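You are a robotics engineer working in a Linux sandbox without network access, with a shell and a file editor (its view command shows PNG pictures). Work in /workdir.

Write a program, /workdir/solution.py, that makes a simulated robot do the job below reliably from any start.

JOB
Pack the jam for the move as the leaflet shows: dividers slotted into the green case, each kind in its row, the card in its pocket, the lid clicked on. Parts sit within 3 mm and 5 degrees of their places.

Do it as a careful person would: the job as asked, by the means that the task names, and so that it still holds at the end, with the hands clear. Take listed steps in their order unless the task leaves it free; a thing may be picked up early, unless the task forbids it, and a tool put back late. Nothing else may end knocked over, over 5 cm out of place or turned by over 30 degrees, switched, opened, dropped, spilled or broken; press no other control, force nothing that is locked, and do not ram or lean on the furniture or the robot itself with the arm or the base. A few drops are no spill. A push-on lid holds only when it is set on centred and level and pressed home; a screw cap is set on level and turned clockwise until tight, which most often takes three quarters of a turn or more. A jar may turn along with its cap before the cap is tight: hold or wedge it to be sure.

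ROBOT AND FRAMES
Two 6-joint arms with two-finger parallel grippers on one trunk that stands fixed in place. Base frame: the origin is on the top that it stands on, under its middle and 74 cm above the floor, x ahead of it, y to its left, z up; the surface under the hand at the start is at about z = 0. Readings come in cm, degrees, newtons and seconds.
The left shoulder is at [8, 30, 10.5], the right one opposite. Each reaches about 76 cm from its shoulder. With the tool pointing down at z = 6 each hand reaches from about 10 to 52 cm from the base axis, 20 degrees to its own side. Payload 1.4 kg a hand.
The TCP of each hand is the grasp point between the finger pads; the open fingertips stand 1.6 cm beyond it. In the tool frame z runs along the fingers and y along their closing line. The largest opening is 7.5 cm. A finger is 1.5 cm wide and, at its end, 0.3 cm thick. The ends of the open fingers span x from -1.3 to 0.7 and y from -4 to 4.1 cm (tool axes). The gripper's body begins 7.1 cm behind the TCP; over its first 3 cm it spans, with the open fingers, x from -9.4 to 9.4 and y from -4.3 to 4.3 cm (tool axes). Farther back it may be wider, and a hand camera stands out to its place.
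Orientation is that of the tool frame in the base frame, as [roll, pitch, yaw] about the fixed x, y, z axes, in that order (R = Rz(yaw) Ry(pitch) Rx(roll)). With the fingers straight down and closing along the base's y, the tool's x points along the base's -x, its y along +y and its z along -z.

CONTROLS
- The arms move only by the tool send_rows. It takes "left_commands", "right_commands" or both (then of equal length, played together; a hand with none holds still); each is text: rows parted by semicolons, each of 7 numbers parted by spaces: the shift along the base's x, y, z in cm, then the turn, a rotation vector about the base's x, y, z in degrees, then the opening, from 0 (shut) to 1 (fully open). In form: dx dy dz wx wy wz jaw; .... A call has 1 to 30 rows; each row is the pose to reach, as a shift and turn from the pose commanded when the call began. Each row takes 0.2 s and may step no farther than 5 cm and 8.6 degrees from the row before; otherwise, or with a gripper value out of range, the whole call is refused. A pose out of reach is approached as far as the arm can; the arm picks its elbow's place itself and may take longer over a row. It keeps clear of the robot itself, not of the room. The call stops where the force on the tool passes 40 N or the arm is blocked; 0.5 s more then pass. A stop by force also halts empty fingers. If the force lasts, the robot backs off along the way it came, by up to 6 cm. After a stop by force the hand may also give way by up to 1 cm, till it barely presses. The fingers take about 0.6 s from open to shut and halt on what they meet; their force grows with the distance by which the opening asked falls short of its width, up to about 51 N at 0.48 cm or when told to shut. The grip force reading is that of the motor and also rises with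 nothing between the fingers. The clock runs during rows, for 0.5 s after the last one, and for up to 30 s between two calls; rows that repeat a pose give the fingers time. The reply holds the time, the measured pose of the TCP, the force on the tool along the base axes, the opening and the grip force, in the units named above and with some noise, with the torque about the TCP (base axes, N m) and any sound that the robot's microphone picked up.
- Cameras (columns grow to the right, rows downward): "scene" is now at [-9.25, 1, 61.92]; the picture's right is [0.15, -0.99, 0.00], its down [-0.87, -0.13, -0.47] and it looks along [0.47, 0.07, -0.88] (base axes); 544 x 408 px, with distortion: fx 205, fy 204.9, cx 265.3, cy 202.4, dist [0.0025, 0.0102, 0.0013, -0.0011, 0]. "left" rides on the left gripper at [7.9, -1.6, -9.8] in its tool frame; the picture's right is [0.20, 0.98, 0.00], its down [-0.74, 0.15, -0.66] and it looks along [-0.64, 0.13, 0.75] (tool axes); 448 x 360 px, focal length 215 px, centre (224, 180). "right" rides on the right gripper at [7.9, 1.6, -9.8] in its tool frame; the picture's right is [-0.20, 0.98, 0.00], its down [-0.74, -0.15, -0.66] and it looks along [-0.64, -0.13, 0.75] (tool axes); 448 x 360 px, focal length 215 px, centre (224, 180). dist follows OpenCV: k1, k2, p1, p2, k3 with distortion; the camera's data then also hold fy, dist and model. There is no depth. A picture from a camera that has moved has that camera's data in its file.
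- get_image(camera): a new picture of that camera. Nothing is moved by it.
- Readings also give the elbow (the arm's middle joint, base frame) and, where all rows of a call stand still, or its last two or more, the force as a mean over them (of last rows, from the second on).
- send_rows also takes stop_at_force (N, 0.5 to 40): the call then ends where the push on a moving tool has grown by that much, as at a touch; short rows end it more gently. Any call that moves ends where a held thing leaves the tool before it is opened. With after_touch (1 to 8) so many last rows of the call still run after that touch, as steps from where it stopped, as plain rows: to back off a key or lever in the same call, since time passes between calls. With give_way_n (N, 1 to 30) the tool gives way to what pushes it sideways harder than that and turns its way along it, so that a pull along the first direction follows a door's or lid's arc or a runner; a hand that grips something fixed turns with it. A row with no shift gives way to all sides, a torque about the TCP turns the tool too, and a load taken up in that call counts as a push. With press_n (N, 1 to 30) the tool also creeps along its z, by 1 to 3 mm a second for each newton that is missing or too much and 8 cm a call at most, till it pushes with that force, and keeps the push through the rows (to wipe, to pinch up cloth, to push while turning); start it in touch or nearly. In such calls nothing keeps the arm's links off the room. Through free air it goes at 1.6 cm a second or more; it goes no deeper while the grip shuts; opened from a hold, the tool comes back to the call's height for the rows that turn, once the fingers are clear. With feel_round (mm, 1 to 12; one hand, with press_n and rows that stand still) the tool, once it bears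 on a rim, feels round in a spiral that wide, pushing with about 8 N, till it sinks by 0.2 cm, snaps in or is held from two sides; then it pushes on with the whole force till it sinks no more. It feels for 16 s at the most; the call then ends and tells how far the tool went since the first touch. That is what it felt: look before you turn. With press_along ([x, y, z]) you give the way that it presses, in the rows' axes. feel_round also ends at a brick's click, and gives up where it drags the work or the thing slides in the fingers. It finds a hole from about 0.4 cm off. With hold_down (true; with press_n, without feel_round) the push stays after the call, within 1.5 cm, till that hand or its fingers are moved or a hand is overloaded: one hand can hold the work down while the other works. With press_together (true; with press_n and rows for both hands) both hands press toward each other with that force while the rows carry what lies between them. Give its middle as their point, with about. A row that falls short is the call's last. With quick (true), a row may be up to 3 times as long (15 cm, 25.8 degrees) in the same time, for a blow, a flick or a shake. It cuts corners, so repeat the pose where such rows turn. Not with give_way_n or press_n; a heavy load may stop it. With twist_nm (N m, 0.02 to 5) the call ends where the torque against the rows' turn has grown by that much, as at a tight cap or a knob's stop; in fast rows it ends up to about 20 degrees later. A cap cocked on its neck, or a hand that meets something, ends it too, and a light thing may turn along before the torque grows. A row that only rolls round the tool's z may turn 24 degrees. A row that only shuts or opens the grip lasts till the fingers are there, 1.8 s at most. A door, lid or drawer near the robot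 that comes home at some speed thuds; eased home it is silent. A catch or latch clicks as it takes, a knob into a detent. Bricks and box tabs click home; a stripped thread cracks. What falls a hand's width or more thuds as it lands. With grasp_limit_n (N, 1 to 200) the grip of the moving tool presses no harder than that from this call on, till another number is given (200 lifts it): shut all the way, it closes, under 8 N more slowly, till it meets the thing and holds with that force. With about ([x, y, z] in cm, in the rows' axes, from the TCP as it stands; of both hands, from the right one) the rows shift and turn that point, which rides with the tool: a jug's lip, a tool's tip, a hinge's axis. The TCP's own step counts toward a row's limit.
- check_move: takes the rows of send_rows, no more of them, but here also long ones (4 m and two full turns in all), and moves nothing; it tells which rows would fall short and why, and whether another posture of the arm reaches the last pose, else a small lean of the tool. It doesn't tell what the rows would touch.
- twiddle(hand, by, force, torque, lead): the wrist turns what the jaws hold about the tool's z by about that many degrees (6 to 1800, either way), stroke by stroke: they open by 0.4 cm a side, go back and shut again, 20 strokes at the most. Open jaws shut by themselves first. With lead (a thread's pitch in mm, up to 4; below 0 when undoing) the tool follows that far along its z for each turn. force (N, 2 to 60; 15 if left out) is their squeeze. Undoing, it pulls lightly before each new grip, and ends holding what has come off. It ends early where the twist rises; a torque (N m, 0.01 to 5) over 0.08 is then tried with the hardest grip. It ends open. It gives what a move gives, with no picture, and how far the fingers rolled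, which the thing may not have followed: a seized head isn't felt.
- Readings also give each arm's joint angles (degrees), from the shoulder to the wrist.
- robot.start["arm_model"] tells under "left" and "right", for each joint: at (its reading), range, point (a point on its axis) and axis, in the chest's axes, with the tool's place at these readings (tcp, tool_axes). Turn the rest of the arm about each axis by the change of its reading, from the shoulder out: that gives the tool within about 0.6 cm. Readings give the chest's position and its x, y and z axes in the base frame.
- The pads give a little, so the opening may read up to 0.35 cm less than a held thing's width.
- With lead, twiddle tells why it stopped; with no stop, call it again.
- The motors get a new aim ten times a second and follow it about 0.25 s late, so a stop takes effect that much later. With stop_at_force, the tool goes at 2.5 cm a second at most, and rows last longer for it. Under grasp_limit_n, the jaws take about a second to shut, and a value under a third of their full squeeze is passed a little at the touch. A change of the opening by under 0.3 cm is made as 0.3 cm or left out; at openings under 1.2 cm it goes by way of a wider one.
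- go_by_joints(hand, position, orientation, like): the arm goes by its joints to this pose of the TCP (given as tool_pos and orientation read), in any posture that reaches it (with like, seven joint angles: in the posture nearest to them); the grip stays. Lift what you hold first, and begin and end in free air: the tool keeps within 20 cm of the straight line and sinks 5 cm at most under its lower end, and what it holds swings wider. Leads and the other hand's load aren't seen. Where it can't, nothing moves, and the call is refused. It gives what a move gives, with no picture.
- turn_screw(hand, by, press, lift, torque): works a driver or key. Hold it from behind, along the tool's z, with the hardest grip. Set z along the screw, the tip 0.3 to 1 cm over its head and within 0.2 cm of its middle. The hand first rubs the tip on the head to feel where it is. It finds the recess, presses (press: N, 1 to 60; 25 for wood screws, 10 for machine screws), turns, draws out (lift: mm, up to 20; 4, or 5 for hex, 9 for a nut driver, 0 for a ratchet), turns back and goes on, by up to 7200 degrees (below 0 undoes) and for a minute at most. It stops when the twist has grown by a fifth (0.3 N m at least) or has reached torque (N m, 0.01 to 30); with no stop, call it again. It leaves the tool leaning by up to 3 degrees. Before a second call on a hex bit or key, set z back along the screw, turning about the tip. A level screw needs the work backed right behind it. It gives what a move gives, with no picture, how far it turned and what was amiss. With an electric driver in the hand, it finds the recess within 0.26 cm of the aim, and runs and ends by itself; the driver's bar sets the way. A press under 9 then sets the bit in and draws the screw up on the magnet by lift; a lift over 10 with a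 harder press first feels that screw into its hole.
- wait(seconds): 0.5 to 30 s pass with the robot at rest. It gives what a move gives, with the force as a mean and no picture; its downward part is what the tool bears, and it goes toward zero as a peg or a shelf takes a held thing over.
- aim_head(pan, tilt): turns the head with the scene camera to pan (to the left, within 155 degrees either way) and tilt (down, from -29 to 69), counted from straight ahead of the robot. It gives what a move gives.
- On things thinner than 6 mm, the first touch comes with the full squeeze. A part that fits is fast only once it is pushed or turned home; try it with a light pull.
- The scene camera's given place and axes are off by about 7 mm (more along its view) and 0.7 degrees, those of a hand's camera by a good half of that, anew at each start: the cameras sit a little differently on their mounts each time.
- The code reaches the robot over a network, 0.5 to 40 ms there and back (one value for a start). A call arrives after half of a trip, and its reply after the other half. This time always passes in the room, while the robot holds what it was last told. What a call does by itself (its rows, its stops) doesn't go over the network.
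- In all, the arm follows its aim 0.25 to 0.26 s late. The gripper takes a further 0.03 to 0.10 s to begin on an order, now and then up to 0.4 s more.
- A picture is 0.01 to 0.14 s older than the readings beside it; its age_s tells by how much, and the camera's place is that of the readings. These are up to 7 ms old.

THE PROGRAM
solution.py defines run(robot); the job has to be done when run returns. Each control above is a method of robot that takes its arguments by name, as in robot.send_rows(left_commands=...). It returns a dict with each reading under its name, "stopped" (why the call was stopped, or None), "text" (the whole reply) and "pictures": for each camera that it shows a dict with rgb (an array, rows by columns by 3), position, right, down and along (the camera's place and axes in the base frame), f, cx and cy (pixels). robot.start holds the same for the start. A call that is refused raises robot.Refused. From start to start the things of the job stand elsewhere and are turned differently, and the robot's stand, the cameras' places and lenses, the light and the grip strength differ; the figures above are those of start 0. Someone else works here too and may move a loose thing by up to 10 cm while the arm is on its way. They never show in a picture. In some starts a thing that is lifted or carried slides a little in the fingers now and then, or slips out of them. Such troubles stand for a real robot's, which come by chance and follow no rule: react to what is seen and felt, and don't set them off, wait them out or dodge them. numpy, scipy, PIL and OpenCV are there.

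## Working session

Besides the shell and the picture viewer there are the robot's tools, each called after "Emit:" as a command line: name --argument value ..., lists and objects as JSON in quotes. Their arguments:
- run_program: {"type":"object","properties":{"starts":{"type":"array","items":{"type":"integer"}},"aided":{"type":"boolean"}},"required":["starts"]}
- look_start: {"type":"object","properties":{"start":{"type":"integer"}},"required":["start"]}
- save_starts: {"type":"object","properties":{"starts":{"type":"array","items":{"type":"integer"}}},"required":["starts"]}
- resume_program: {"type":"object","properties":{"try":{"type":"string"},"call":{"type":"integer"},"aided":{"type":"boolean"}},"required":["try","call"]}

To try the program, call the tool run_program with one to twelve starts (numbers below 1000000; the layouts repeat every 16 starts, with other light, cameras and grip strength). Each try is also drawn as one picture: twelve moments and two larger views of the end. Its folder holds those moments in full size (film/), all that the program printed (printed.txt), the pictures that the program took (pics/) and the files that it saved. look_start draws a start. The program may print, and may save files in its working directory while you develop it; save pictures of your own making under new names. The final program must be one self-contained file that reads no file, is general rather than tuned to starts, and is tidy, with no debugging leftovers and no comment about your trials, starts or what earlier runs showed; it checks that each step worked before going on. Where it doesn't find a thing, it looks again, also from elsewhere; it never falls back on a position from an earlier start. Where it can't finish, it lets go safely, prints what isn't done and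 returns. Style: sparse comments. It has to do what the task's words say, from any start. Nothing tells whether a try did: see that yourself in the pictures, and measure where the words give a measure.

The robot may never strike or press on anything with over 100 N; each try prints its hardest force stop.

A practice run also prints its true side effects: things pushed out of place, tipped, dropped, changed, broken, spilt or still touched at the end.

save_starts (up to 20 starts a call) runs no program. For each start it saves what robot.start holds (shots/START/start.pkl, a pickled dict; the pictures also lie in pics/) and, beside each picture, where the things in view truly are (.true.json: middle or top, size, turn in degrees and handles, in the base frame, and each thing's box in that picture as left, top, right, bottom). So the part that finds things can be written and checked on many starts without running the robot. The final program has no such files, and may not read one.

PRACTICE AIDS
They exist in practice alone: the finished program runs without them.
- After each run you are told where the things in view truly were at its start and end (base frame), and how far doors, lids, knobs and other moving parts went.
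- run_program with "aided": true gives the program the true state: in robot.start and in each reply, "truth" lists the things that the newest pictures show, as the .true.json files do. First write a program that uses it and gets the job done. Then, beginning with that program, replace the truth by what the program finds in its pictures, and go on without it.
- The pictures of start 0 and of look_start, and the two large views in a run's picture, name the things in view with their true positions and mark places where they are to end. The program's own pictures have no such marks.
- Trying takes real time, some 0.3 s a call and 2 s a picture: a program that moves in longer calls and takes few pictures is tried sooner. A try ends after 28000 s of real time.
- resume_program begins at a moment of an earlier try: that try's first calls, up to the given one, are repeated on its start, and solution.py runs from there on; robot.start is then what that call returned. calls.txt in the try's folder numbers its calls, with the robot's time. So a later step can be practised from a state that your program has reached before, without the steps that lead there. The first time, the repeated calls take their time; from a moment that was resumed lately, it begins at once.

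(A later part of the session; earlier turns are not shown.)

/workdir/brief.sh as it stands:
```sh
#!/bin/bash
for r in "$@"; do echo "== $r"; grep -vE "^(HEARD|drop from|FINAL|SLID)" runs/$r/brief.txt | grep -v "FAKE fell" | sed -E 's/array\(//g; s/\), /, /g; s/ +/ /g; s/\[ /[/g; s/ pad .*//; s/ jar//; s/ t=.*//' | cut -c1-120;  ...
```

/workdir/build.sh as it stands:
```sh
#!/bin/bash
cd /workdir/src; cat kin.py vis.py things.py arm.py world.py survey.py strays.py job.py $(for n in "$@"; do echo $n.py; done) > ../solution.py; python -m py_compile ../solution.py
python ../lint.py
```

```bash
cd /workdir; tail -25 runs/056_start121/solution.py; echo ------; for n in 6 7 8 9; do echo "# ex$n"; wc -l src/ex$n.py; done; cat src/ex6.py | head -30
```

```text
    out = ''
    for t in tr:
        if t['name'] in ('jam case', 'slotted block', 'jam leaflet'): continue
        p = apply(inv(truth_pose(c[0])), t['centre'])
        if 'jar' in t['name']: want = np.round(p / CELL) * CELL * [1, 0, 0] + [0, {'c': CELL, 'p': 0, 'f': -CELL}[t['name'][0]], 3.8]
        else: want = {'w': [0, np.sign(p[1]) * 2.95, 2.6], 'b': [np.sign(p[0]) * 2.95, 0, 2.6], 'f': [0, -10.3, 3.8], 'c': [0, 0, 7.2]}[t['name'][0]]
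        e = norm(p - want); out += ' %s%.0f' % (t['name'][0] + ('j' if 'jar' in t['name'] else ''), e * 100) + ('/%d' % t['tilt'] if t['tilt'] > 1 else '')
    print('FINAL', out)
def report(r, w, pictures):
    tr = [t for l in LOG if l['tag'] == 'scene' for t in l['truth'] or []]
    out = ''
    for th in [w.case, w.lid, w.plates[0]] + w.jars:
        t = tr_of(th, tr)
        if t: out += ' %.1f/%s' % (norm(truth_pose(t)[:2, 3] - th.xy), '%.0f' % wrap(t['yaw'] - heading(th.T), 360 if th is w.case else 180) if 'jar' not in th.name else (th.carrier is Table) * 'F') if th.known else ' --'
    print(' SURVEY', w.pocket.round(), w.sides, out)
def body(w):
    hook(World, 'survey', report)
    def fake(r, w):
        w.lid.stand(w.case.T @ flat(0.8, -12.6, 0), (0.7, 0.7, 3)); print('FAKE lid', w.lid.xy)
    hook(Packer, 'prepare', fake)
    try: w.pack(list(w.steps()))
    except (Trouble, w.robot.Refused) as e: print('GIVE UP', e)
    finally:
        w.finish(); w.scene_pictures(); final(w)
def run(robot): debug_run(robot, body, None)
------
# ex6
14 src/ex6.py
# ex7
19 src/ex7.py
# ex8
15 src/ex8.py
# ex9
23 src/ex9.py
def body(w):
    hook(World, 'survey', report)
    steps = list(w.steps())
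    try:
        if RESUME:
            for things, sites in steps:
                for site in sites: site.thing = next((t for t in things if t.carrier is w.case and norm(t.T[:2, 3] - site.T[:2, 3]) < 1 and abs(wrap(heading(t.T) - heading(site.T))) < 45), None)
            Packer.prepare = lambda w: None
        w.pack(steps)
    except (Trouble, w.robot.Refused) as e: print('GIVE UP', e)
    finally:
        w.finish(); w.scene_pictures(); final(w)
RESUME = None
def run(robot): debug_run(robot, body, RESUME)
```

```bash
cd /workdir; ./build.sh dbg ex6; df -h /workdir | tail -1
```

```text
ATTR? w sum 291
/dev/vda        252G   21G   62G  25% /
```

Emit:
run_program --starts '[135,136,147,148,150,151,152,153,154,155,156,157]' --aided true

```text
start 135: the program ran to its end; ended at 1009 s after 685 calls; force stops 0; side effects: none; picture: runs/065_start135/film.png
truly, at the start (base frame, cm): jam case middle [31.5, -19.3, 2.6], turned -88.0 degrees; white divider middle [33.2, -32.8, 3.0], turned -175.0 degrees; blue divider middle [33.7, -38.7, 3.0], turned -175.0 degrees; white divider middle [33.4, -35.7, 3.0], turned -175.0 degrees; blue divider middle [33.9, -41.7, 3.0], turned -175.0 degrees; fragile card middle [34.2, -44.7, 4.2], turned -175.0 degrees; cherry jam jar middle [39.0, 10.3, 3.4], turned 112.0 degrees; cherry jam jar middle [12.0, -8.1, 3.4], turned 155.0 degrees; cherry jam jar middle [62.6, 11.9, 3.4], turned 97.0 degrees; peach jam jar middle [30.0, 15.2, 3.4], turned 51.0 degrees; peach jam jar middle [14.9, 11.1, 3.4], turned 98.0 degrees; peach jam jar middle [52.2, 20.7, 3.4], turned -149.0 degrees; fig jam jar middle [23.4, 4.2, 3.4], turned -37.0 degrees; fig jam jar middle [43.2, -0.1, 3.4], turned -113.0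 degrees; fig jam jar middle [39.5, 22.6, 3.4], turned -47.0 degrees; clear lid middle [15.6, -56.3, 2.8], turned -5.0 degrees
truly, at the end (base frame, cm): jam case middle [31.5, -19.3, 2.6], turned -88.0 degrees; white divider middle [35.0, -19.2, 2.6], turned -88.0 degrees; blue divider middle [32.1, -22.2, 2.6], turned -178.0 degrees; white divider middle [29.2, -19.4, 2.6], turned -88.0 degrees; blue divider middle [32.1, -16.4, 2.6], turned -179.0 degrees; fragile card middle [21.8, -19.6, 3.8], turned -89.0 degrees; cherry jam jar middle [37.7, -13.3, 3.8], turned 115.0 degrees; cherry jam jar middle [37.9, -19.1, 3.8], turned 98.0 degrees; cherry jam jar middle [38.2, -24.9, 3.8], turned -34.0 degrees; peach jam jar middle [31.8, -13.4, 3.8], turned 39.0 degrees; peach jam jar middle [32.0, -19.4, 3.8], turned 40.0 degrees; peach jam jar middle [32.2, -25.1, 3.8], turned 79.0 degrees; fig jam jar middle [26.1, -19.4, 3.8], turned -65.0 degrees; fig jam jar middle [25.9, -13.6, 3.8], turned -111.0 degrees; fig jam jar middle [26.2, -25.3, 3.8], turned -150.0 degrees; clear lid middle [32.1, -19.3, 7.2], turned 92.0 degrees
FINAL  w5 b11 w5 b12 f4 cj15 cj10 cj7 pj10 pj16 pj13 fj13 fj10 fj22 c2
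 0 drops 1 troubles
END t=1009/1423

start 136: the program ran to its end; ended at 835 s after 628 calls; force stops 0; side effects: none; picture: runs/065_start136/film.png
truly, at the start (base frame, cm): jam case middle [33.5, -8.2, 2.6], turned -91.0 degrees; white divider middle [30.6, -22.4, 3.0], turned 175.0 degrees; blue divider middle [30.1, -28.3, 3.0], turned 175.0 degrees; white divider middle [30.3, -25.4, 3.0], turned 175.0 degrees; blue divider middle [29.8, -31.3, 3.0], turned 175.0 degrees; fragile card middle [29.6, -34.3, 4.2], turned 175.0 degrees; cherry jam jar middle [35.5, 17.4, 3.4], turned 116.0 degrees; cherry jam jar middle [56.5, 13.6, 3.4], turned 75.0 degrees; cherry jam jar middle [44.8, 25.9, 3.4], turned 110.0 degrees; peach jam jar middle [49.8, 36.1, 3.4], turned -23.0 degrees; peach jam jar middle [27.9, 17.5, 3.4], turned 5.0 degrees; peach jam jar middle [32.9, 29.8, 3.4], turned 142.0 degrees; fig jam jar middle [18.8, 21.1, 3.4], turned 33.0 degrees; fig jam jar middle [15.8, -1.0, 3.4], turned -81.0 degrees; fig jam jar middle [20.4, 11.3, 3.4], turned 154.0 degrees; clear lid middle [36.7, -52.7, 2.8], turned -138.0 degrees
truly, at the end (base frame, cm): jam case middle [33.6, -8.2, 2.6], turned -91.0 degrees; white divider middle [37.1, -8.2, 2.6], turned -91.0 degrees; blue divider middle [34.2, -11.1, 2.6], turned 179.0 degrees; white divider middle [31.2, -8.1, 2.6], turned -90.0 degrees; blue divider middle [34.2, -5.2, 2.6], turned 179.0 degrees; fragile card middle [24.0, -8.2, 3.8], turned -91.0 degrees; cherry jam jar middle [40.1, -8.1, 3.8], turned 86.0 degrees; cherry jam jar middle [40.0, -14.2, 3.8], turned 90.0 degrees; cherry jam jar middle [40.1, -2.3, 3.8], turned 65.0 degrees; peach jam jar middle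 [34.1, -8.2, 3.8], turned -83.0 degrees; peach jam jar middle [34.0, -14.0, 3.8], turned -10.0 degrees; peach jam jar middle [34.2, -2.2, 3.8], turned 97.0 degrees; fig jam jar middle [28.1, -14.0, 3.8], turned 3.0 degrees; fig jam jar middle [28.2, -8.1, 3.8], turned -125.0 degrees; fig jam jar middle [28.3, -2.1, 3.8], turned 154.0 degrees; clear lid middle [34.2, -8.2, 7.2], turned -91.0 degrees
FINAL  w8 b8 w8 b8 f20 cj21 cj1 cj15 pj10 pj15 pj15 fj10 fj10 fj15 c1
 0 drops 0 troubles
END t=835/1234

start 147: the program ran to its end; ended at 904 s after 638 calls; force stops 0; side effects: none; picture: runs/065_start147/film.png
truly, at the start (base frame, cm): jam case middle [35.4, -3.4, 2.6], turned 89.0 degrees; white divider middle [39.4, -20.6, 3.0], turned 176.0 degrees; blue divider middle [39.1, -26.6, 3.0], turned 176.0 degrees; white divider middle [39.2, -23.6, 3.0], turned 176.0 degrees; blue divider middle [38.9, -29.6, 3.0], turned 176.0 degrees; fragile card middle [38.7, -32.6, 4.2], turned 176.0 degrees; cherry jam jar middle [25.6, 34.2, 3.4], turned 83.0 degrees; cherry jam jar middle [33.6, 11.9, 3.4], turned 15.0 degrees; cherry jam jar middle [38.1, 36.8, 3.4], turned -149.0 degrees; peach jam jar middle [28.5, 24.7, 3.4], turned 140.0 degrees; peach jam jar middle [54.7, 18.9, 3.4], turned -16.0 degrees; peach jam jar middle [51.0, 36.2, 3.4], turned -102.0 degrees; fig jam jar middle [43.4, 12.2, 3.4], turned 139.0 degrees; fig jam jar middle [17.4, -18.1, 3.4], turned 58.0 degrees; fig jam jar middle [5.8, 8.4, 3.4], turned 96.0 degrees; clear lid middle [34.4, -52.2, 2.8], turned 47.0 degrees
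truly, at the end (base frame, cm): jam case middle [35.4, -3.4, 2.6], turned 89.0 degrees; white divider middle [31.8, -3.4, 2.6], turned -91.0 degrees; blue divider middle [34.8, -0.4, 2.6], turned 179.0 degrees; white divider middle [37.7, -3.4, 2.6], turned -91.0 degrees; blue divider middle [34.8, -6.4, 2.6], turned 179.0 degrees; fragile card middle [45.0, -3.6, 3.8], turned -91.0 degrees; cherry jam jar middle [28.8, -3.2, 3.8], turned 20.0 degrees; cherry jam jar middle [28.9, -9.3, 3.8], turned 12.0 degrees; cherry jam jar middle [29.0, 2.6, 3.8], turned 163.0 degrees; peach jam jar middle [34.8, 2.5, 3.8], turned 108.0 degrees; peach jam jar middle [34.7, -9.3, 3.8], turned -28.0 degrees; peach jam jar middle [34.9, -3.4, 3.8], turned -150.0 degrees; fig jam jar middle [40.7, 2.5, 3.8], turned 121.0 degrees; fig jam jar middle [40.5, -9.5, 3.8], turned 86.0 degrees; fig jam jar middle [40.7, -3.4, 3.8], turned 169.0 degrees; clear lid middle [34.8, -3.4, 7.2], turned -90.0 degrees
FINAL  w8 b7 w6 b8 f10 cj13 cj15 cj1 pj10 pj1 pj10 fj14 fj14 fj9 c1
 0 drops 1 troubles
END t=904/1317

start 148: the program ran to its end; ended at 935 s after 688 calls; force stops 0; side effects: none; picture: runs/065_start148/film.png
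truly, at the start (base frame, cm): jam case middle [36.6, -21.4, 2.6], turned -82.0 degrees; white divider middle [27.6, -35.6, 3.0], turned -178.0 degrees; blue divider middle [27.8, -41.6, 3.0], turned -178.0 degrees; white divider middle [27.7, -38.6, 3.0], turned -178.0 degrees; blue divider middle [27.9, -44.6, 3.0], turned -178.0 degrees; fragile card middle [28.0, -47.6, 4.2], turned -178.0 degrees; cherry jam jar middle [16.0, 2.6, 3.4], turned 96.0 degrees; cherry jam jar middle [24.9, -2.3, 3.4], turned -9.0 degrees; cherry jam jar middle [46.3, -5.6, 3.4], turned -121.0 degrees; peach jam jar middle [9.3, 11.7, 3.4], turned 85.0 degrees; peach jam jar middle [18.5, -17.7, 3.4], turned 131.0 degrees; peach jam jar middle [35.2, -4.4, 3.4], turned 62.0 degrees; fig jam jar middle [41.2, 10.9, 3.4], turned -87.0 degrees; fig jam jar middle [54.5, 15.2, 3.4], turned -18.0 degrees; fig jam jar middle [28.1, 5.3, 3.4], turned 110.0 degrees; clear lid middle [31.8, -65.1, 2.8], turned -72.0 degrees
truly, at the end (base frame, cm): jam case middle [36.6, -21.4, 2.6], turned -83.0 degrees; white divider middle [40.1, -21.0, 2.6], turned -83.0 degrees; blue divider middle [37.6, -24.3, 2.6], turned -173.0 degrees; white divider middle [34.3, -21.7, 2.6], turned -82.0 degrees; blue divider middle [36.8, -18.4, 2.6], turned -173.0 degrees; fragile card middle [27.0, -22.8, 3.8], turned -83.0 degrees; cherry jam jar middle [43.1, -20.5, 3.8], turned 28.0 degrees; cherry jam jar middle [42.2, -14.7, 3.8], turned -17.0 degrees; cherry jam jar middle [43.9, -26.4, 3.8], turned -149.0 degrees; peach jam jar middle [38.0, -27.1, 3.8], turned 33.0 degrees; peach jam jar middle [36.4, -15.4, 3.8], turned 168.0 degrees; peach jam jar middle [37.2, -21.3, 3.8], turned 38.0 degrees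; fig jam jar middle [30.5, -16.2, 3.8], turned -108.0 degrees; fig jam jar middle [32.1, -27.9, 3.8], turned -145.0 degrees; fig jam jar middle [31.2, -22.1, 3.8], turned 72.0 degrees; clear lid middle [37.2, -21.3, 7.2], turned 98.0 degrees
FINAL  w4 b6 w4 b4 f22 cj12 cj14 cj14 pj12 pj10 pj3 fj12 fj4 fj15 c3
 0 drops 1 troubles
END t=935/1348

start 150: the program ran to its end; ended at 758 s after 569 calls; force stops 0; side effects: none; picture: runs/065_start150/film.png
truly, at the start (base frame, cm): jam case middle [21.6, 2.7, 2.6], turned -1.0 degrees; white divider middle [31.2, -12.9, 3.0], turned 158.0 degrees; blue divider middle [28.9, -18.4, 3.0], turned 158.0 degrees; white divider middle [30.0, -15.6, 3.0], turned 158.0 degrees; blue divider middle [27.7, -21.2, 3.0], turned 158.0 degrees; fragile card middle [26.6, -24.0, 4.2], turned 158.0 degrees; cherry jam jar middle [53.7, 48.6, 3.4], turned 113.0 degrees; cherry jam jar middle [30.9, 23.9, 3.4], turned 53.0 degrees; cherry jam jar middle [37.6, -2.5, 3.4], turned 7.0 degrees; peach jam jar middle [16.1, 47.3, 3.4], turned 14.0 degrees; peach jam jar middle [35.8, 11.4, 3.4], turned -11.0 degrees; peach jam jar middle [24.5, 47.5, 3.4], turned -55.0 degrees; fig jam jar middle [45.8, 14.1, 3.4], turned -169.0 degrees; fig jam jar middle [16.1, 23.0, 3.4], turned -130.0 degrees; fig jam jar middle [42.3, 34.7, 3.4], turned 3.0 degrees; clear lid middle [39.6, -44.9, 2.8], turned 150.0 degrees
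truly, at the end (base frame, cm): jam case middle [21.6, 2.7, 2.6], turned -1.0 degrees; white divider middle [21.7, 6.2, 2.6], turned 179.0 degrees; blue divider middle [24.6, 3.2, 2.6], turned -91.0 degrees; white divider middle [21.6, 0.3, 2.6], turned 179.0 degrees; blue divider middle [18.6, 3.3, 2.6], turned -91.0 degrees; fragile card middle [21.5, -7.0, 3.8], turned 179.0 degrees; cherry jam jar middle [15.8, 9.4, 3.8], turned 38.0 degrees; cherry jam jar middle [21.7, 9.2, 3.8], turned 9.0 degrees; cherry jam jar middle [27.5, 9.2, 3.8], turned 8.0 degrees; peach jam jar middle [27.5, 3.2, 3.8], turned -120.0 degrees; peach jam jar middle [15.8, 3.4, 3.8], turned -54.0 degrees; peach jam jar middle [21.6, 3.3, 3.8], turned -143.0 degrees; fig jam jar middle [27.4, -2.7, 3.8], turned 162.0 degrees; fig jam jar middle [15.7, -2.5, 3.8], turned 96.0 degrees; fig jam jar middle [21.6, -2.7, 3.8], turned -71.0 degrees; clear lid middle [21.6, 3.3, 7.2], turned 179.0 degrees
FINAL  w6 b6 w6 b8 f7 cj10 cj1 cj15 pj1 pj9 pj1 fj1 fj9 fj14 c1
 0 drops 0 troubles
END t=758/1127

start 151: the program ran to its end; ended at 978 s after 711 calls; force stops 0; side effects: none; picture: runs/065_start151/film.png
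truly, at the start (base frame, cm): jam case middle [31.5, -19.3, 2.6], turned -88.0 degrees; white divider middle [33.2, -32.8, 3.0], turned -175.0 degrees; blue divider middle [33.7, -38.7, 3.0], turned -175.0 degrees; white divider middle [33.4, -35.7, 3.0], turned -175.0 degrees; blue divider middle [33.9, -41.7, 3.0], turned -175.0 degrees; fragile card middle [34.2, -44.7, 4.2], turned -175.0 degrees; cherry jam jar middle [39.0, 10.3, 3.4], turned 112.0 degrees; cherry jam jar middle [12.0, -8.1, 3.4], turned 155.0 degrees; cherry jam jar middle [62.6, 11.9, 3.4], turned 97.0 degrees; peach jam jar middle [30.0, 15.2, 3.4], turned 51.0 degrees; peach jam jar middle [14.9, 11.1, 3.4], turned 98.0 degrees; peach jam jar middle [52.2, 20.7, 3.4], turned -149.0 degrees; fig jam jar middle [23.4, 4.2, 3.4], turned -37.0 degrees; fig jam jar middle [43.2, -0.1, 3.4], turned -113.0 degrees; fig jam jar middle [39.5, 22.6, 3.4], turned -47.0 degrees; clear lid middle [15.6, -56.3, 2.8], turned -5.0 degrees
truly, at the end (base frame, cm): jam case middle [31.5, -19.3, 2.6], turned -88.0 degrees; white divider middle [35.0, -19.2, 2.6], turned -88.0 degrees; blue divider middle [32.2, -22.2, 2.6], turned -178.0 degrees; white divider middle [29.1, -19.3, 2.6], turned -88.0 degrees; blue divider middle [32.0, -16.3, 2.6], turned -178.0 degrees; fragile card middle [21.9, -19.6, 3.8], turned -89.0 degrees; cherry jam jar middle [37.7, -13.3, 3.8], turned 114.0 degrees; cherry jam jar middle [37.9, -19.0, 3.8], turned 98.0 degrees; cherry jam jar middle [38.2, -25.0, 3.8], turned -6.0 degrees; peach jam jar middle [31.9, -13.4, 3.8], turned 38.0 degrees; peach jam jar middle [31.9, -19.3, 3.8], turned 40.0 degrees; peach jam jar middle [32.1, -25.1, 3.8], turned 123.0 degrees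; fig jam jar middle [26.1, -19.4, 3.8], turned -65.0 degrees; fig jam jar middle [26.0, -13.7, 3.8], turned -111.0 degrees; fig jam jar middle [26.2, -25.3, 3.8], turned -151.0 degrees; clear lid middle [32.1, -19.3, 7.2], turned 92.0 degrees
FINAL  w5 b3 w10 b3 f10 cj15 cj12 cj3 pj2 pj20 pj22 fj13 fj11 fj22 c2
 0 drops 0 troubles
END t=978/1362

start 152: the program ran to its end; ended at 835 s after 616 calls; force stops 0; side effects: none; picture: runs/065_start152/film.png
truly, at the start (base frame, cm): jam case middle [33.5, -8.2, 2.6], turned -91.0 degrees; white divider middle [30.6, -22.4, 3.0], turned 175.0 degrees; blue divider middle [30.1, -28.3, 3.0], turned 175.0 degrees; white divider middle [30.3, -25.4, 3.0], turned 175.0 degrees; blue divider middle [29.8, -31.3, 3.0], turned 175.0 degrees; fragile card middle [29.6, -34.3, 4.2], turned 175.0 degrees; cherry jam jar middle [35.5, 17.4, 3.4], turned 116.0 degrees; cherry jam jar middle [56.5, 13.6, 3.4], turned 75.0 degrees; cherry jam jar middle [44.8, 25.9, 3.4], turned 110.0 degrees; peach jam jar middle [49.8, 36.1, 3.4], turned -23.0 degrees; peach jam jar middle [27.9, 17.5, 3.4], turned 5.0 degrees; peach jam jar middle [32.9, 29.8, 3.4], turned 142.0 degrees; fig jam jar middle [18.8, 21.1, 3.4], turned 33.0 degrees; fig jam jar middle [15.8, -1.0, 3.4], turned -81.0 degrees; fig jam jar middle [20.4, 11.3, 3.4], turned 154.0 degrees; clear lid middle [36.7, -52.7, 2.8], turned -138.0 degrees
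truly, at the end (base frame, cm): jam case middle [33.6, -8.2, 2.6], turned -90.0 degrees; white divider middle [37.1, -8.2, 2.6], turned -91.0 degrees; blue divider middle [34.1, -11.1, 2.6], turned 180.0 degrees; white divider middle [31.2, -8.1, 2.6], turned -91.0 degrees; blue divider middle [34.1, -5.2, 2.6], turned 180.0 degrees; fragile card middle [23.9, -8.1, 3.8], turned -90.0 degrees; cherry jam jar middle [40.0, -8.1, 3.8], turned 86.0 degrees; cherry jam jar middle [39.8, -14.1, 3.8], turned 90.0 degrees; cherry jam jar middle [40.1, -2.3, 3.8], turned 65.0 degrees; peach jam jar middle [34.2, -8.2, 3.8], turned -83.0 degrees; peach jam jar middle [34.0, -14.1, 3.8], turned -10.0 degrees; peach jam jar middle [34.1, -2.2, 3.8], turned 97.0 degrees; fig jam jar middle [28.0, -14.1, 3.8], turned 3.0 degrees; fig jam jar middle [28.2, -8.1, 3.8], turned -125.0 degrees; fig jam jar middle [28.2, -2.2, 3.8], turned 154.0 degrees; clear lid middle [34.2, -8.2, 7.2], turned -90.0 degrees
FINAL  w5 b11 w11 b11 f10 cj14 cj30 cj0 pj0 pj20 pj14 fj30 fj14 fj14 c0
 0 drops 0 troubles
END t=835/1199

start 153: the program ran to its end; ended at 971 s after 704 calls; force stops 0; side effects: none; picture: runs/065_start153/film.png
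truly, at the start (base frame, cm): jam case middle [36.2, 22.2, 2.6], turned -179.0 degrees; white divider middle [32.3, 6.7, 3.0], turned 179.0 degrees; blue divider middle [32.2, 0.7, 3.0], turned 179.0 degrees; white divider middle [32.3, 3.7, 3.0], turned 179.0 degrees; blue divider middle [32.2, -2.3, 3.0], turned 179.0 degrees; fragile card middle [32.1, -5.3, 4.2], turned 179.0 degrees; cherry jam jar middle [6.7, 51.1, 3.4], turned -83.0 degrees; cherry jam jar middle [21.9, 49.2, 3.4], turned -166.0 degrees; cherry jam jar middle [29.2, 38.7, 3.4], turned 117.0 degrees; peach jam jar middle [19.8, 61.2, 3.4], turned 120.0 degrees; peach jam jar middle [21.6, 24.6, 3.4], turned -96.0 degrees; peach jam jar middle [52.2, 51.1, 3.4], turned 56.0 degrees; fig jam jar middle [41.7, 39.2, 3.4], turned -94.0 degrees; fig jam jar middle [34.6, 47.5, 3.4], turned 158.0 degrees; fig jam jar middle [33.0, 57.9, 3.4], turned -118.0 degrees; clear lid middle [44.7, -22.8, 2.8], turned -47.0 degrees
truly, at the end (base frame, cm): jam case middle [36.2, 22.2, 2.6], turned -179.0 degrees; white divider middle [36.3, 18.6, 2.6], turned -179.0 degrees; blue divider middle [33.2, 21.5, 2.6], turned 91.0 degrees; white divider middle [36.2, 24.5, 2.6], turned -179.0 degrees; blue divider middle [39.2, 21.7, 2.6], turned 91.0 degrees; fragile card middle [35.9, 31.8, 3.8], turned -179.0 degrees; cherry jam jar middle [30.5, 15.6, 3.8], turned 144.0 degrees; cherry jam jar middle [36.4, 15.7, 3.8], turned 92.0 degrees; cherry jam jar middle [42.4, 15.8, 3.8], turned 60.0 degrees; peach jam jar middle [30.2, 21.5, 3.8], turned 2.0 degrees; peach jam jar middle [36.2, 21.5, 3.8], turned -154.0 degrees; peach jam jar middle [42.2, 21.7, 3.8], turned -17.0 degrees; fig jam jar middle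 [42.0, 27.5, 3.8], turned -108.0 degrees; fig jam jar middle [36.0, 27.5, 3.8], turned 127.0 degrees; fig jam jar middle [30.2, 27.3, 3.8], turned 155.0 degrees; clear lid middle [36.2, 21.6, 7.2], turned -179.0 degrees
FINAL  w6 b8 w6 b6 f16 cj9 cj9 cj19 pj11 pj10 pj9 fj10 fj11 fj10 c1
 2 drops 2 troubles
END t=971/1372

start 154: the program ran to its end; ended at 789 s after 616 calls; force stops 0; side effects: none; picture: runs/065_start154/film.png
truly, at the start (base frame, cm): jam case middle [32.9, 1.8, 2.6], turned 103.0 degrees; white divider middle [33.0, -13.0, 3.0], turned -180.0 degrees; blue divider middle [33.0, -19.0, 3.0], turned 180.0 degrees; white divider middle [33.0, -16.0, 3.0], turned -180.0 degrees; blue divider middle [33.0, -22.0, 3.0], turned 180.0 degrees; fragile card middle [33.0, -25.0, 4.2], turned -180.0 degrees; cherry jam jar middle [32.0, 39.7, 3.4], turned -57.0 degrees; cherry jam jar middle [32.0, 18.7, 3.4], turned 175.0 degrees; cherry jam jar middle [42.7, 27.7, 3.4], turned 70.0 degrees; peach jam jar middle [30.3, 51.8, 3.4], turned -38.0 degrees; peach jam jar middle [23.0, 34.8, 3.4], turned 106.0 degrees; peach jam jar middle [43.2, 40.8, 3.4], turned -105.0 degrees; fig jam jar middle [13.8, 18.7, 3.4], turned 156.0 degrees; fig jam jar middle [33.0, 28.5, 3.4], turned -121.0 degrees; fig jam jar middle [24.9, 20.4, 3.4], turned -6.0 degrees; clear lid middle [44.3, -43.1, 2.8], turned -144.0 degrees
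truly, at the end (base frame, cm): jam case middle [32.9, 1.8, 2.6], turned 103.0 degrees; white divider middle [29.4, 1.0, 2.6], turned -78.0 degrees; blue divider middle [31.7, 4.5, 2.6], turned -168.0 degrees; white divider middle [35.1, 2.3, 2.6], turned -77.0 degrees; blue divider middle [32.9, -1.3, 2.6], turned -168.0 degrees; fragile card middle [42.4, 3.8, 3.8], turned -77.0 degrees; cherry jam jar middle [25.2, 6.3, 3.8], turned -104.0 degrees; cherry jam jar middle [27.9, -5.3, 3.8], turned 145.0 degrees; cherry jam jar middle [26.4, 0.4, 3.8], turned 9.0 degrees; peach jam jar middle [32.3, 1.8, 3.8], turned -115.0 degrees; peach jam jar middle [33.6, -4.1, 3.8], turned 29.0 degrees; peach jam jar middle [30.9, 7.5, 3.8], turned -151.0 degrees; fig jam jar middle [39.2, -2.8, 3.8], turned 139.0 degrees; fig jam jar middle [36.7, 8.7, 3.8], turned -151.0 degrees; fig jam jar middle [38.0, 2.9, 3.8], turned -22.0 degrees; clear lid middle [32.3, 1.7, 7.2], turned -77.0 degrees
FINAL  w4 b6 w9 b12 f19 cj22 cj11 cj18 pj14 pj5 pj12 fj20 fj6 fj11 c4
 0 drops 0 troubles
END t=789/1106

start 155: the program ran to its end; ended at 867 s after 638 calls; force stops 0; side effects: none; picture: runs/065_start155/film.png
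truly, at the start (base frame, cm): jam case middle [33.3, -6.6, 2.6], turned -89.0 degrees; white divider middle [23.4, -24.2, 3.0], turned -151.0 degrees; blue divider middle [26.3, -29.4, 3.0], turned -151.0 degrees; white divider middle [24.8, -26.8, 3.0], turned -151.0 degrees; blue divider middle [27.7, -32.0, 3.0], turned -151.0 degrees; fragile card middle [29.2, -34.6, 4.2], turned -151.0 degrees; cherry jam jar middle [36.4, 12.1, 3.4], turned -40.0 degrees; cherry jam jar middle [14.9, 24.0, 3.4], turned -59.0 degrees; cherry jam jar middle [20.2, 11.1, 3.4], turned -88.0 degrees; peach jam jar middle [60.4, 21.9, 3.4], turned 152.0 degrees; peach jam jar middle [42.1, 37.3, 3.4], turned -63.0 degrees; peach jam jar middle [13.1, 14.8, 3.4], turned 89.0 degrees; fig jam jar middle [46.5, 18.2, 3.4], turned 43.0 degrees; fig jam jar middle [15.6, -12.4, 3.4], turned -104.0 degrees; fig jam jar middle [10.1, -3.3, 3.4], turned 77.0 degrees; clear lid middle [41.5, -52.1, 2.8], turned -19.0 degrees
truly, at the end (base frame, cm): jam case middle [33.4, -6.6, 2.6], turned -88.0 degrees; white divider middle [36.9, -6.5, 2.6], turned 91.0 degrees; blue divider middle [34.0, -9.6, 2.6], turned -179.0 degrees; white divider middle [31.0, -6.7, 2.6], turned -89.0 degrees; blue divider middle [33.9, -3.7, 2.6], turned -179.0 degrees; fragile card middle [23.7, -6.9, 3.8], turned -88.0 degrees; cherry jam jar middle [39.7, -0.7, 3.8], turned -52.0 degrees; cherry jam jar middle [40.0, -12.5, 3.8], turned -131.0 degrees; cherry jam jar middle [39.8, -6.6, 3.8], turned -116.0 degrees; peach jam jar middle [34.2, -12.6, 3.8], turned 109.0 degrees; peach jam jar middle [33.9, -0.6, 3.8], turned -121.0 degrees; peach jam jar middle [34.0, -6.7, 3.8], turned 46.0 degrees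; fig jam jar middle [27.9, -0.8, 3.8], turned 15.0 degrees; fig jam jar middle [28.0, -6.7, 3.8], turned -116.0 degrees; fig jam jar middle [28.1, -12.7, 3.8], turned 50.0 degrees; clear lid middle [34.0, -6.6, 7.2], turned 92.0 degrees
FINAL  w5 b13 w5 b7 f4 cj22 cj25 cj25 pj12 pj13 pj12 fj9 fj13 fj21 c2
 0 drops 0 troubles
END t=867/1256

start 156: the program ran to its end; ended at 804 s after 607 calls; force stops 0; side effects: none; picture: runs/065_start156/film.png
truly, at the start (base frame, cm): jam case middle [30.8, -1.0, 2.6], turned -1.0 degrees; white divider middle [23.4, -15.0, 3.0], turned 175.0 degrees; blue divider middle [22.9, -20.9, 3.0], turned 175.0 degrees; white divider middle [23.2, -17.9, 3.0], turned 175.0 degrees; blue divider middle [22.6, -23.9, 3.0], turned 175.0 degrees; fragile card middle [22.3, -26.9, 4.2], turned 175.0 degrees; cherry jam jar middle [29.4, 21.0, 3.4], turned 129.0 degrees; cherry jam jar middle [18.3, 18.6, 3.4], turned -166.0 degrees; cherry jam jar middle [34.5, 29.4, 3.4], turned -64.0 degrees; peach jam jar middle [43.7, 29.7, 3.4], turned -126.0 degrees; peach jam jar middle [19.9, 26.3, 3.4], turned 78.0 degrees; peach jam jar middle [33.5, 38.4, 3.4], turned -8.0 degrees; fig jam jar middle [24.5, 48.6, 3.4], turned 90.0 degrees; fig jam jar middle [19.0, 37.9, 3.4], turned 179.0 degrees; fig jam jar middle [37.3, 48.9, 3.4], turned -77.0 degrees; clear lid middle [42.5, -41.5, 2.8], turned -13.0 degrees
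truly, at the end (base frame, cm): jam case middle [24.3, -2.1, 2.6], turned 0.0 degrees; white divider middle [24.3, 1.5, 2.6], turned 180.0 degrees; blue divider middle [27.3, -1.6, 2.6], turned -90.0 degrees; white divider middle [24.4, -4.5, 2.6], turned 180.0 degrees; blue divider middle [21.4, -1.5, 2.6], turned -90.0 degrees; fragile card middle [24.3, -11.8, 3.8], turned 180.0 degrees; cherry jam jar middle [24.4, 4.4, 3.8], turned 85.0 degrees; cherry jam jar middle [30.2, 4.4, 3.8], turned 164.0 degrees; cherry jam jar middle [18.5, 4.4, 3.8], turned -109.0 degrees; peach jam jar middle [30.3, -1.6, 3.8], turned -171.0 degrees; peach jam jar middle [18.5, -1.5, 3.8], turned 18.0 degrees; peach jam jar middle [24.4, -1.4, 3.8], turned -83.0 degrees; fig jam jar middle [24.4, -7.3, 3.8], turned -14.0 degrees; fig jam jar middle [30.2, -7.5, 3.8], turned 74.0 degrees; fig jam jar middle [18.4, -7.4, 3.8], turned -167.0 degrees; clear lid middle [24.3, -1.5, 7.2], turned 0.0 degrees
FINAL  w5 b11 w11 b5 f0 cj10 cj0 cj10 pj14 pj10 pj14 fj14 fj10 fj0 c0
 0 drops 0 troubles
END t=804/1162

start 157: the program ran to its end; ended at 886 s after 680 calls; force stops 0; side effects: none; picture: runs/065_start157/film.png
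truly, at the start (base frame, cm): jam case middle [23.0, 1.8, 2.6], turned -179.0 degrees; white divider middle [36.1, -18.1, 3.0], turned -180.0 degrees; blue divider middle [36.1, -24.1, 3.0], turned -180.0 degrees; white divider middle [36.1, -21.1, 3.0], turned -180.0 degrees; blue divider middle [36.1, -27.1, 3.0], turned -180.0 degrees; fragile card middle [36.1, -30.1, 4.2], turned -180.0 degrees; cherry jam jar middle [20.5, 45.5, 3.4], turned -51.0 degrees; cherry jam jar middle [47.3, 11.1, 3.4], turned 60.0 degrees; cherry jam jar middle [40.0, 2.7, 3.4], turned -90.0 degrees; peach jam jar middle [23.5, 35.9, 3.4], turned -107.0 degrees; peach jam jar middle [36.4, 26.4, 3.4], turned -161.0 degrees; peach jam jar middle [35.9, 16.8, 3.4], turned 93.0 degrees; fig jam jar middle [46.9, 32.8, 3.4], turned 133.0 degrees; fig jam jar middle [35.1, 35.5, 3.4], turned -20.0 degrees; fig jam jar middle [20.2, 23.5, 3.4], turned 130.0 degrees; clear lid middle [43.9, -47.1, 2.8], turned -86.0 degrees
truly, at the end (base frame, cm): jam case middle [22.4, -6.1, 2.6], turned -179.0 degrees; white divider middle [22.5, -9.7, 2.6], turned -179.0 degrees; blue divider middle [19.5, -6.8, 2.6], turned -89.0 degrees; white divider middle [22.4, -3.8, 2.6], turned -179.0 degrees; blue divider middle [25.4, -6.7, 2.6], turned -89.0 degrees; fragile card middle [22.4, 3.7, 3.8], turned -179.0 degrees; cherry jam jar middle [16.6, -12.6, 3.8], turned -170.0 degrees; cherry jam jar middle [28.5, -12.6, 3.8], turned 31.0 degrees; cherry jam jar middle [22.5, -12.7, 3.8], turned -74.0 degrees; peach jam jar middle [28.4, -6.7, 3.8], turned 163.0 degrees; peach jam jar middle [16.7, -6.8, 3.8], turned 141.0 degrees; peach jam jar middle [22.4, -6.7, 3.8], turned 49.0 degrees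; fig jam jar middle [28.3, -0.7, 3.8], turned 73.0 degrees; fig jam jar middle [22.5, -0.8, 3.8], turned -94.0 degrees; fig jam jar middle [16.5, -0.9, 3.8], turned 56.0 degrees; clear lid middle [22.4, -6.7, 7.2], turned 1.0 degrees
FINAL  w6 b6 w6 b7 f20/4 cj10 cj14 cj10 pj14 pj19 pj1 fj9 fj19 fj9 c1
 0 drops 0 troubles
END t=886/1267
```

```bash
cd /workdir; ./brief.sh 065_start135 065_start147 065_start148 065_start153; for d in runs/065_*; do echo $d $(grep -c SLID $d/brief.txt) $(grep -cE 'SHORT|STOP|REALIGN' $d/brief.txt); done
cat > ends/065.txt <<'EOF'
152: jam [33.6,-8.2,2.6], turned -90; white [37.1,-8.2,2.6], turned -91; blue [34.1,-11.1,2.6], turned 180; white [31.2,-8.1,2.6], turned -91; blue [34.1,-5.2,2.6], turned 180; fragile [23.9,-8.1,3.8], turned -90; cherry [40.0,-8.1,3.8]; cherry [39.8,-14.1,3.8]; cherry [40.1,-2.3,3.8]; peach [34.2,-8.2,3.8]; peach [34.0,-14.1,3.8]; peach [34.1,-2.2,3.8]; fig [28.0,-14.1,3.8]; fig [28.2,-8.1,3.8]; fig [28.2,-2.2,3.8]; clear [34.2,-8.2,7.2], turned -90
155: jam [33.4,-6.6,2.6], turned -88; white [36.9,-6.5,2.6], turned 91; blue [34.0,-9.6,2.6], turned -179; white [31.0,-6.7,2.6], turned -89; blue [33.9,-3.7,2.6], turned -179; fragile [23.7,-6.9,3.8], turned -88; cherry [39.7,-0.7,3.8]; cherry [40.0,-12.5,3.8]; cherry [39.8,-6.6,3.8]; peach [34.2,-12.6,3.8]; peach [33.9,-0.6,3.8]; peach [34.0,-6.7,3.8]; fig [27.9,-0.8,3.8]; fig [28.0,-6.7,3.8]; fig [28.1,-12.7,3.8]; clear [34.0,-6.6,7.2], turned 92
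EOF
python score.py ends/065.txt; grep -h -A0 "DONE card" runs/065_*/debug.txt | cut -c1-150; grep -h "card" runs/065_start157/debug.txt | tail -8 | cut -c1-170
```

```text
== 065_start135
RELAY 5.3 left cherry [15. -6. 0.] (np.int64(21, np.int64(11))
RELAY 1.5 left peach [15. -6. 0.] (np.int64(23, np.int64(6))
RELAY 1.3 left fig [18. 3. 0.] (np.int64(23, np.int64(4))
TROUBLE 610 the lid is not where it was
LOCATED 640 lid ([15.1, -65.7, 3.4], [0., 0., 1.], 'table') | true [0.94 -0.01 -0.55] tilt 0/1
RESCUE 0.9 right 0 [0. 0. 4.5] tilt 176
== 065_start147
TROUBLE 574 the lid is not where it was
LOCATED 594 lid ([31.6, -58.5, 2.8], [0., 0., 1.], None) | true [1.33 1.28 0. ] tilt 0/0
== 065_start148
TROUBLE 271 the cherry is not where it was
LOCATED 304 cherry ([46.7, 1.3, 3.4], [0., 0., 1.], None) | true [0.71 0.31 0. ] tilt 0/0
RELAY 1.9 left fig [18. -6. 0.] (np.int64(22, np.int64(7))
== 065_start153
STOP 269 stopped in row 6 (left hand): the held thing left the tool; the comman
DROP 270 left cherry [5.32 51.24 0. ]
TROUBLE 270 the cherry slipped out of the fingers
LOCATED 287 cherry ([5.1, 51.2, 3.4], [0., 0., 1.], None) | true [1.38 -0.08 0. ] tilt 0/0
STOP 483 stopped in row 7 (left hand): the held thing left the tool; the comman
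DROP 484 left fig [33.61 47.84 0. ]
TROUBLE 484 the fig slipped out of the fingers
LOCATED 501 fig ([33.6, 48. , 3.4], [0., 0., 1.], None) | true [1.01 -0.49 0. ] tilt 0/0
RELAY 3.5 right lid [24. -21. 0.] (np.int64(1, np.int64(3))
runs/065_start135 0 0
runs/065_start136 1 2
runs/065_start147 1 0
runs/065_start148 0 0
runs/065_start150 0 0
runs/065_start151 1 0
runs/065_start152 0 3
runs/065_start153 2 2
runs/065_start154 0 0
runs/065_start155 1 0
runs/065_start156 0 1
runs/065_start157 0 0
152 sites 15 worst fig 0.22 turn 0.5 | 2 2 3 8 4 12 20 1 7 11 12 22 5 10 7
155 sites 15 worst peach 0.17 turn 0.5 | 6 3 1 3 2 12 12 13 12 17 8 9 10 11 6
 DONE card [ 0.    0.02 -0.12 -0.11  0.17 -0.32] 0.75  | true [ -0.04 -10.3    3.8 ] err [-0.04 -0.03  0.  ] yaw -1.0 tilt 0.0/0.0
--
 DONE card [ 0.03  0.05 -0.1   0.08  0.15 -0.15] 0.75  | true [  0.17 -10.3    3.8 ] err [ 0.17 -0.03  0.  ] yaw 0.0 tilt 0.0/0.0
--
 DONE card [ 0.02  0.04 -0.08  0.    0.3  -0.21] 0.84  | true [ -0.03 -10.2    3.8 ] err [-0.03  0.07  0.  ] yaw 0.0 tilt 0.0/0.0
--
 DONE card [ 0.    0.03 -0.11  0.83 -0.01 -0.29] 0.84  | true [  0.05 -10.3    3.8 ] err [ 0.05 -0.03  0.  ] yaw -1.0 tilt 0.0/0.0
--
 DONE card [ 0.03 -0.03 -0.12  0.    0.57 -0.07] 0.92  | true [  0.07 -10.3    3.8 ] err [ 0.07 -0.03  0.  ] yaw 0.0 tilt 0.0/0.0
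--
 DONE card [ 0.03  0.06 -0.08  0.14  0.19 -0.2 ] 0.82  | true [ -0.04 -10.3    3.8 ] err [-0.04 -0.03  0.  ] yaw -1.0 tilt 0.0/0.0
--
 DONE card [-0.04  0.04 -0.1  -1.05 -0.36 -0.26] 0.78  | true [ -0.1 -10.2   3.8] err [-0.1   0.07  0.  ] yaw 0.0 tilt 1.0/0.0
--
 DONE card [ 0.01  0.04 -0.09 -0.5  -0.15 -0.14] 0.71  | true [  0.13 -10.2    3.8 ] err [0.13 0.07 0.  ] yaw 0.0 tilt 0.0/0.0
--
 DONE card [-0.   -0.05 -0.06  0.14  0.27 -0.05] 0.74  | true [  0.08 -10.33   3.8 ] err [ 0.08 -0.06  0.  ] yaw 1.0 tilt 0.0/0.0
--
 DONE card [-0.01  0.03 -0.07 -0.08 -0.16 -0.2 ] 0.81  | true [  0.13 -10.2    3.8 ] err [0.13 0.07 0.  ] yaw 0.0 tilt 0.0/0.0
--
 DONE card [ 0.02 -0.03 -0.08  0.7   0.34  0.02] 0.85  | true [  0.  -10.2   3.8] err [0.   0.07 0.  ] yaw 0.0 tilt 1.0/0.0
--
 DONE card [ 0.01 -0.04 -0.02  3.5  -0.01 -0.13] 1.00  | true [ -0.17 -10.4    3.8 ] err [-0.17 -0.13  0.  ] yaw 0.0 tilt 4.0/0.0
PLAN 1.7 right card (np.int64(0), np.int64(3)) t=286/456
  214 refit card [ 0.06  0.01 -0.01  0.08 -0.16 -0.05] 0.85/52 z 8.00 | true [-13.18  23.73  11.5 ] err [-0.17  0.1   0.1 ] yaw 0.4 tilt 0.0/0.3
  216 refit card [ 0.01 -0.02 -0.   -0.07 -0.06 -0.02] 0.85/52 z 7.75 | true [ -0.16 -10.    11.1 ] err [-0.11  0.03 -0.04] yaw -0.0 tilt 5.0/5.0
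  219 refit card [ 0.02 -0.01 -0.01 -0.06 -0.04 -0.01] 0.82/50 z 4.19 | true [  0.33 -10.31   7.4 ] err [-0.1   0.03 -0.11] yaw 0.0 tilt 13.0/12.7
  224 refit card [ 0.02 -0.   -0.   -0.03 -0.02 -0.01] 0.85/52 z 4.45 | true [  0.23 -10.41   7.7 ] err [-0.13  0.04 -0.06] yaw 0.1 tilt 13.0/13.1
  229 refit card [ 0.01  0.   -0.    0.   -0.02  0.  ] 0.71/22 z 0.81 | true [ -0.07 -10.2    4.2 ] err [-0.06  0.08 -0.01] yaw 0.1 tilt 0.0/0.3
  234 refit card [ 0.01 -0.04 -0.02  3.5  -0.01 -0.13] 1.00/36 z 0.40 | true [ -0.17 -10.4    3.8 ] err [-0.17 -0.13  0.  ] yaw 0.0 tilt 4.0/0.0
 DONE card [ 0.01 -0.04 -0.02  3.5  -0.01 -0.13] 1.00  | true [ -0.17 -10.4    3.8 ] err [-0.17 -0.13  0.  ] yaw 0.0 tilt 4.0/0.0
```

```bash
cd /workdir; grep -h "DONE card" runs/0{3,4,5,6}*/debug.txt | grep -oE "tilt [0-9.]+" | sort | uniq -c; grep -H "DONE card" runs/0{2,3,4,5,6}*/debug.txt | grep -E "tilt ([2-9]|[1-9][0-9])\." | cut -c1-190; grep -h FINAL runs/0{3,4,5,6}*/brief.txt | grep -oE " f[0-9]+(/[0-9]+)?" | sort -t f -k2 -n | uniq -c | tr '\n' ' '; echo; grep -E 'SHORT|REALIGN|SLID' runs/065_*/brief.txt | cut -c1-200
```

```text
     64 tilt 0.0
     15 tilt 1.0
      3 tilt 2.0
      3 tilt 3.0
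      2 tilt 4.0
runs/024_start5/debug.txt: DONE card [ 0.02 -0.01 -0.03  3.75  0.07 -0.01] 1.00  | true [ -0.15 -10.44   3.8 ] err [-0.15 -0.17  0.  ] yaw 0.0 tilt 4.0/0.0
runs/026_start13/debug.txt: DONE card [-0.01  0.06 -0.04 -2.19  0.03 -0.13] 0.66  | true [ -0.07 -10.2    3.8 ] err [-0.07  0.07  0.  ] yaw 0.0 tilt 2.0/0.0
runs/027_start16/debug.txt: DONE card [-0.    0.01 -0.09 -0.9  -0.13 -0.04] 0.66  | true [  0.1 -10.2   3.8] err [0.1  0.07 0.  ] yaw 0.0 tilt 3.0/0.0
runs/027_start19/debug.txt: DONE card [-0.03  0.01 -0.16 -2.27 -0.04  0.1 ] 0.84  | true [ -0.03 -10.1    3.8 ] err [-0.03  0.17  0.  ] yaw 0.0 tilt 3.0/0.0
runs/027_start24/debug.txt: DONE card [-0.03  0.05  0.04 -1.24 -0.37  0.01] 0.43  | true [  0.17 -10.5    3.8 ] err [ 0.17 -0.23  0.  ] yaw 0.0 tilt 4.0/0.0
runs/028_start22/debug.txt: DONE card [ 0.04 -0.03 -0.06  2.38  0.18  0.11] 0.92  | true [  0.07 -10.4    3.8 ] err [ 0.07 -0.13  0.  ] yaw 0.0 tilt 3.0/0.0
runs/028_start22/debug.txt: DONE card [ 0.04 -0.1  -0.06  2.76  0.24 -0.11] 0.95  | true [  0.07 -10.5    3.8 ] err [ 0.07 -0.23  0.  ] yaw 0.0 tilt 3.0/0.0
runs/028_start24/debug.txt: DONE card [-0.09 -0.09  0.1  -0.54 -0.68  0.12] 0.44  | true [  0.07 -10.4    3.8 ] err [ 0.07 -0.13  0.  ] yaw 1.0 tilt 2.0/0.0
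runs/028_start24/debug.txt: DONE card [ 0.05 -0.02 -0.09  0.18  1.03 -0.13] 0.61  | true [ -0.03 -10.2    3.8 ] err [-0.03  0.07  0.  ] yaw 0.0 tilt 3.0/0.0
runs/029_start16/debug.txt: DONE card [-0.03  0.02 -0.02  2.91 -0.16  0.02] 1.00  | true [ -0.1 -10.4   3.8] err [-0.1  -0.13  0.  ] yaw 0.0 tilt 3.0/0.0
runs/029_start16/debug.txt: DONE card [-0.04  0.02 -0.1   1.89  0.02  0.12] 0.87  | true [ -0.1 -10.4   3.8] err [-0.1  -0.13  0.  ] yaw 0.0 tilt 2.0/0.0
runs/029_start19/debug.txt: DONE card [ 0.01  0.01 -0.13  2.25 -0.    0.04] 1.00  | true [ -0.13 -10.4    3.8 ] err [-0.13 -0.13  0.  ] yaw 0.0 tilt 3.0/0.0
runs/029_start20/debug.txt: DONE card [ 0.06  0.05 -0.15 -0.68  0.36 -0.27] 0.73  | true [ -0.03 -10.19   3.8 ] err [-0.03  0.08  0.  ] yaw -1.0 tilt 2.0/0.0
runs/029_start25/debug.txt: DONE card [ 0.05 -0.09 -0.1   1.63  0.5   0.52] 0.77  | true [  0.13 -10.4    3.8 ] err [ 0.13 -0.13  0.  ] yaw 0.0 tilt 3.0/0.0
runs/029_start25/debug.txt: DONE card [ 0.01 -0.05 -0.05  2.38  0.68  0.38] 0.75  | true [  0.23 -10.51   3.8 ] err [ 0.23 -0.24  0.  ] yaw 0.0 tilt 4.0/0.0
runs/030_start29/debug.txt: DONE card [-0.    0.06 -0.09 -2.38  0.05 -0.32] 0.80  | true [ -0.07 -10.2    3.8 ] err [-0.07  0.07  0.  ] yaw 0.0 tilt 2.0/0.0
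runs/030_start30/debug.txt: DONE card [ 0.01 -0.08 -0.04  2.51  0.18 -0.02] 0.94  | true [  0.  -10.4   3.8] err [ 0.   -0.13  0.  ] yaw 0.0 tilt 3.0/0.0
runs/031_start36/debug.txt: DONE card [ 0.04 -0.   -0.04  2.54  0.05 -0.11] 0.90  | true [  0.04 -10.4    3.8 ] err [ 0.04 -0.13  0.  ] yaw -1.0 tilt 3.0/0.0
runs/031_start40/debug.txt: DONE card [ 0.    0.05 -0.13 -1.58  0.11 -0.04] 0.70  | true [  0.  -10.2   3.8] err [0.   0.07 0.  ] yaw 0.0 tilt 2.0/0.0
runs/046_start85/debug.txt: DONE card [ 0.01  0.03 -0.03  3.21  0.07 -0.27] 1.00  | true [ -0.05 -10.47   3.8 ] err [-0.05 -0.2   0.  ] yaw -1.0 tilt 3.0/0.0
runs/046_start87/debug.txt: DONE card [ 0.04  0.   -0.06  3.52  0.24 -0.08] 0.92  | true [ -0.05 -10.5    3.8 ] err [-0.05 -0.23  0.  ] yaw 0.0 tilt 4.0/0.0
runs/056_start119/debug.txt: DONE card [ 0.06  0.06 -0.12  1.6   0.25 -0.16] 0.89  | true [ -0.04 -10.4    3.8 ] err [-0.04 -0.13  0.  ] yaw -1.0 tilt 2.0/0.0
runs/065_start157/debug.txt: DONE card [ 0.01 -0.04 -0.02  3.5  -0.01 -0.13] 1.00  | true [ -0.17 -10.4    3.8 ] err [-0.17 -0.13  0.  ] yaw 0.0 tilt 4.0/0.0
      3  f0       3  f3       3  f4       3  f5      11  f7      19  f10       1  f10/3       1  f11/3       8  f12       4  f13       4  f14       1  f15      13  f16       3  f17       1  f17/3       1  f18       6  f19       1  f20       1  f20/4       1  f21/4       1  f22       1  f23       1  f25       1  f1533       2  f1822       2  f1928       1  f2487       1  f2676       1  f2796       1  f2972       1  f2973       1  f3046       3  f3054       1  f3217       1  f3365       1  f3741       1  f6784 
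runs/065_start136/brief.txt:REALIGN 537 right [-0.15  0.03  0.59  0.5  -0.13  0.13] [-0.09  0.02 -0.07 -0.19  0.11  0.28]
runs/065_start136/brief.txt:SLID 555 fig jar [-0.32 -0.03  0.22  0.02 -2.21 -0.01]
runs/065_start136/brief.txt:REALIGN 583 right [ 0.3   0.13  0.52  0.52 -0.73 -0.15] [ 0.04 -0.1  -0.06 -0.05  0.17 -0.1 ]
runs/065_start147/brief.txt:SLID 605 lid [ 0.2  -0.03 -0.21  0.01 -0.59  0.08]
runs/065_start151/brief.txt:SLID 682 lid [ 0.01  0.03  0.63 -0.07 -0.17 -0.02]
runs/065_start152/brief.txt:REALIGN 28 left [-0.03  0.31 -0.5   0.7   0.59  0.39] [ 0.06  0.09 -0.23  0.14  0.06  0.1 ]
runs/065_start152/brief.txt:REALIGN 227 left [ 0.03 -0.09 -0.49  0.65  0.62  0.55] [ 0.02 -0.14  0.27 -0.43 -0.29  0.09]
runs/065_start152/brief.txt:REALIGN 265 left [ 0.18 -0.28  0.44 -0.15 -0.33 -0.63] [ 0.03 -0.13  0.28  0.02 -0.49 -0.22]
runs/065_start153/brief.txt:SLID 173 blue divider [ 0.49  0.01 -0.11  0.02 -1.52  0.05]
runs/065_start153/brief.txt:SLID 183 blue divider [-0.65 -0.    0.08  0.03 -0.19 -0.02]
runs/065_start155/brief.txt:SLID 186 card [ 0.09  0.01 -0.32 -0.    0.9   0.04]
runs/065_start156/brief.txt:REALIGN 426 left [-0.09  0.16 -0.58  0.6   0.23  0.07] [ 0.11  0.11 -0.05  0.19 -0.01 -0.01]
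```

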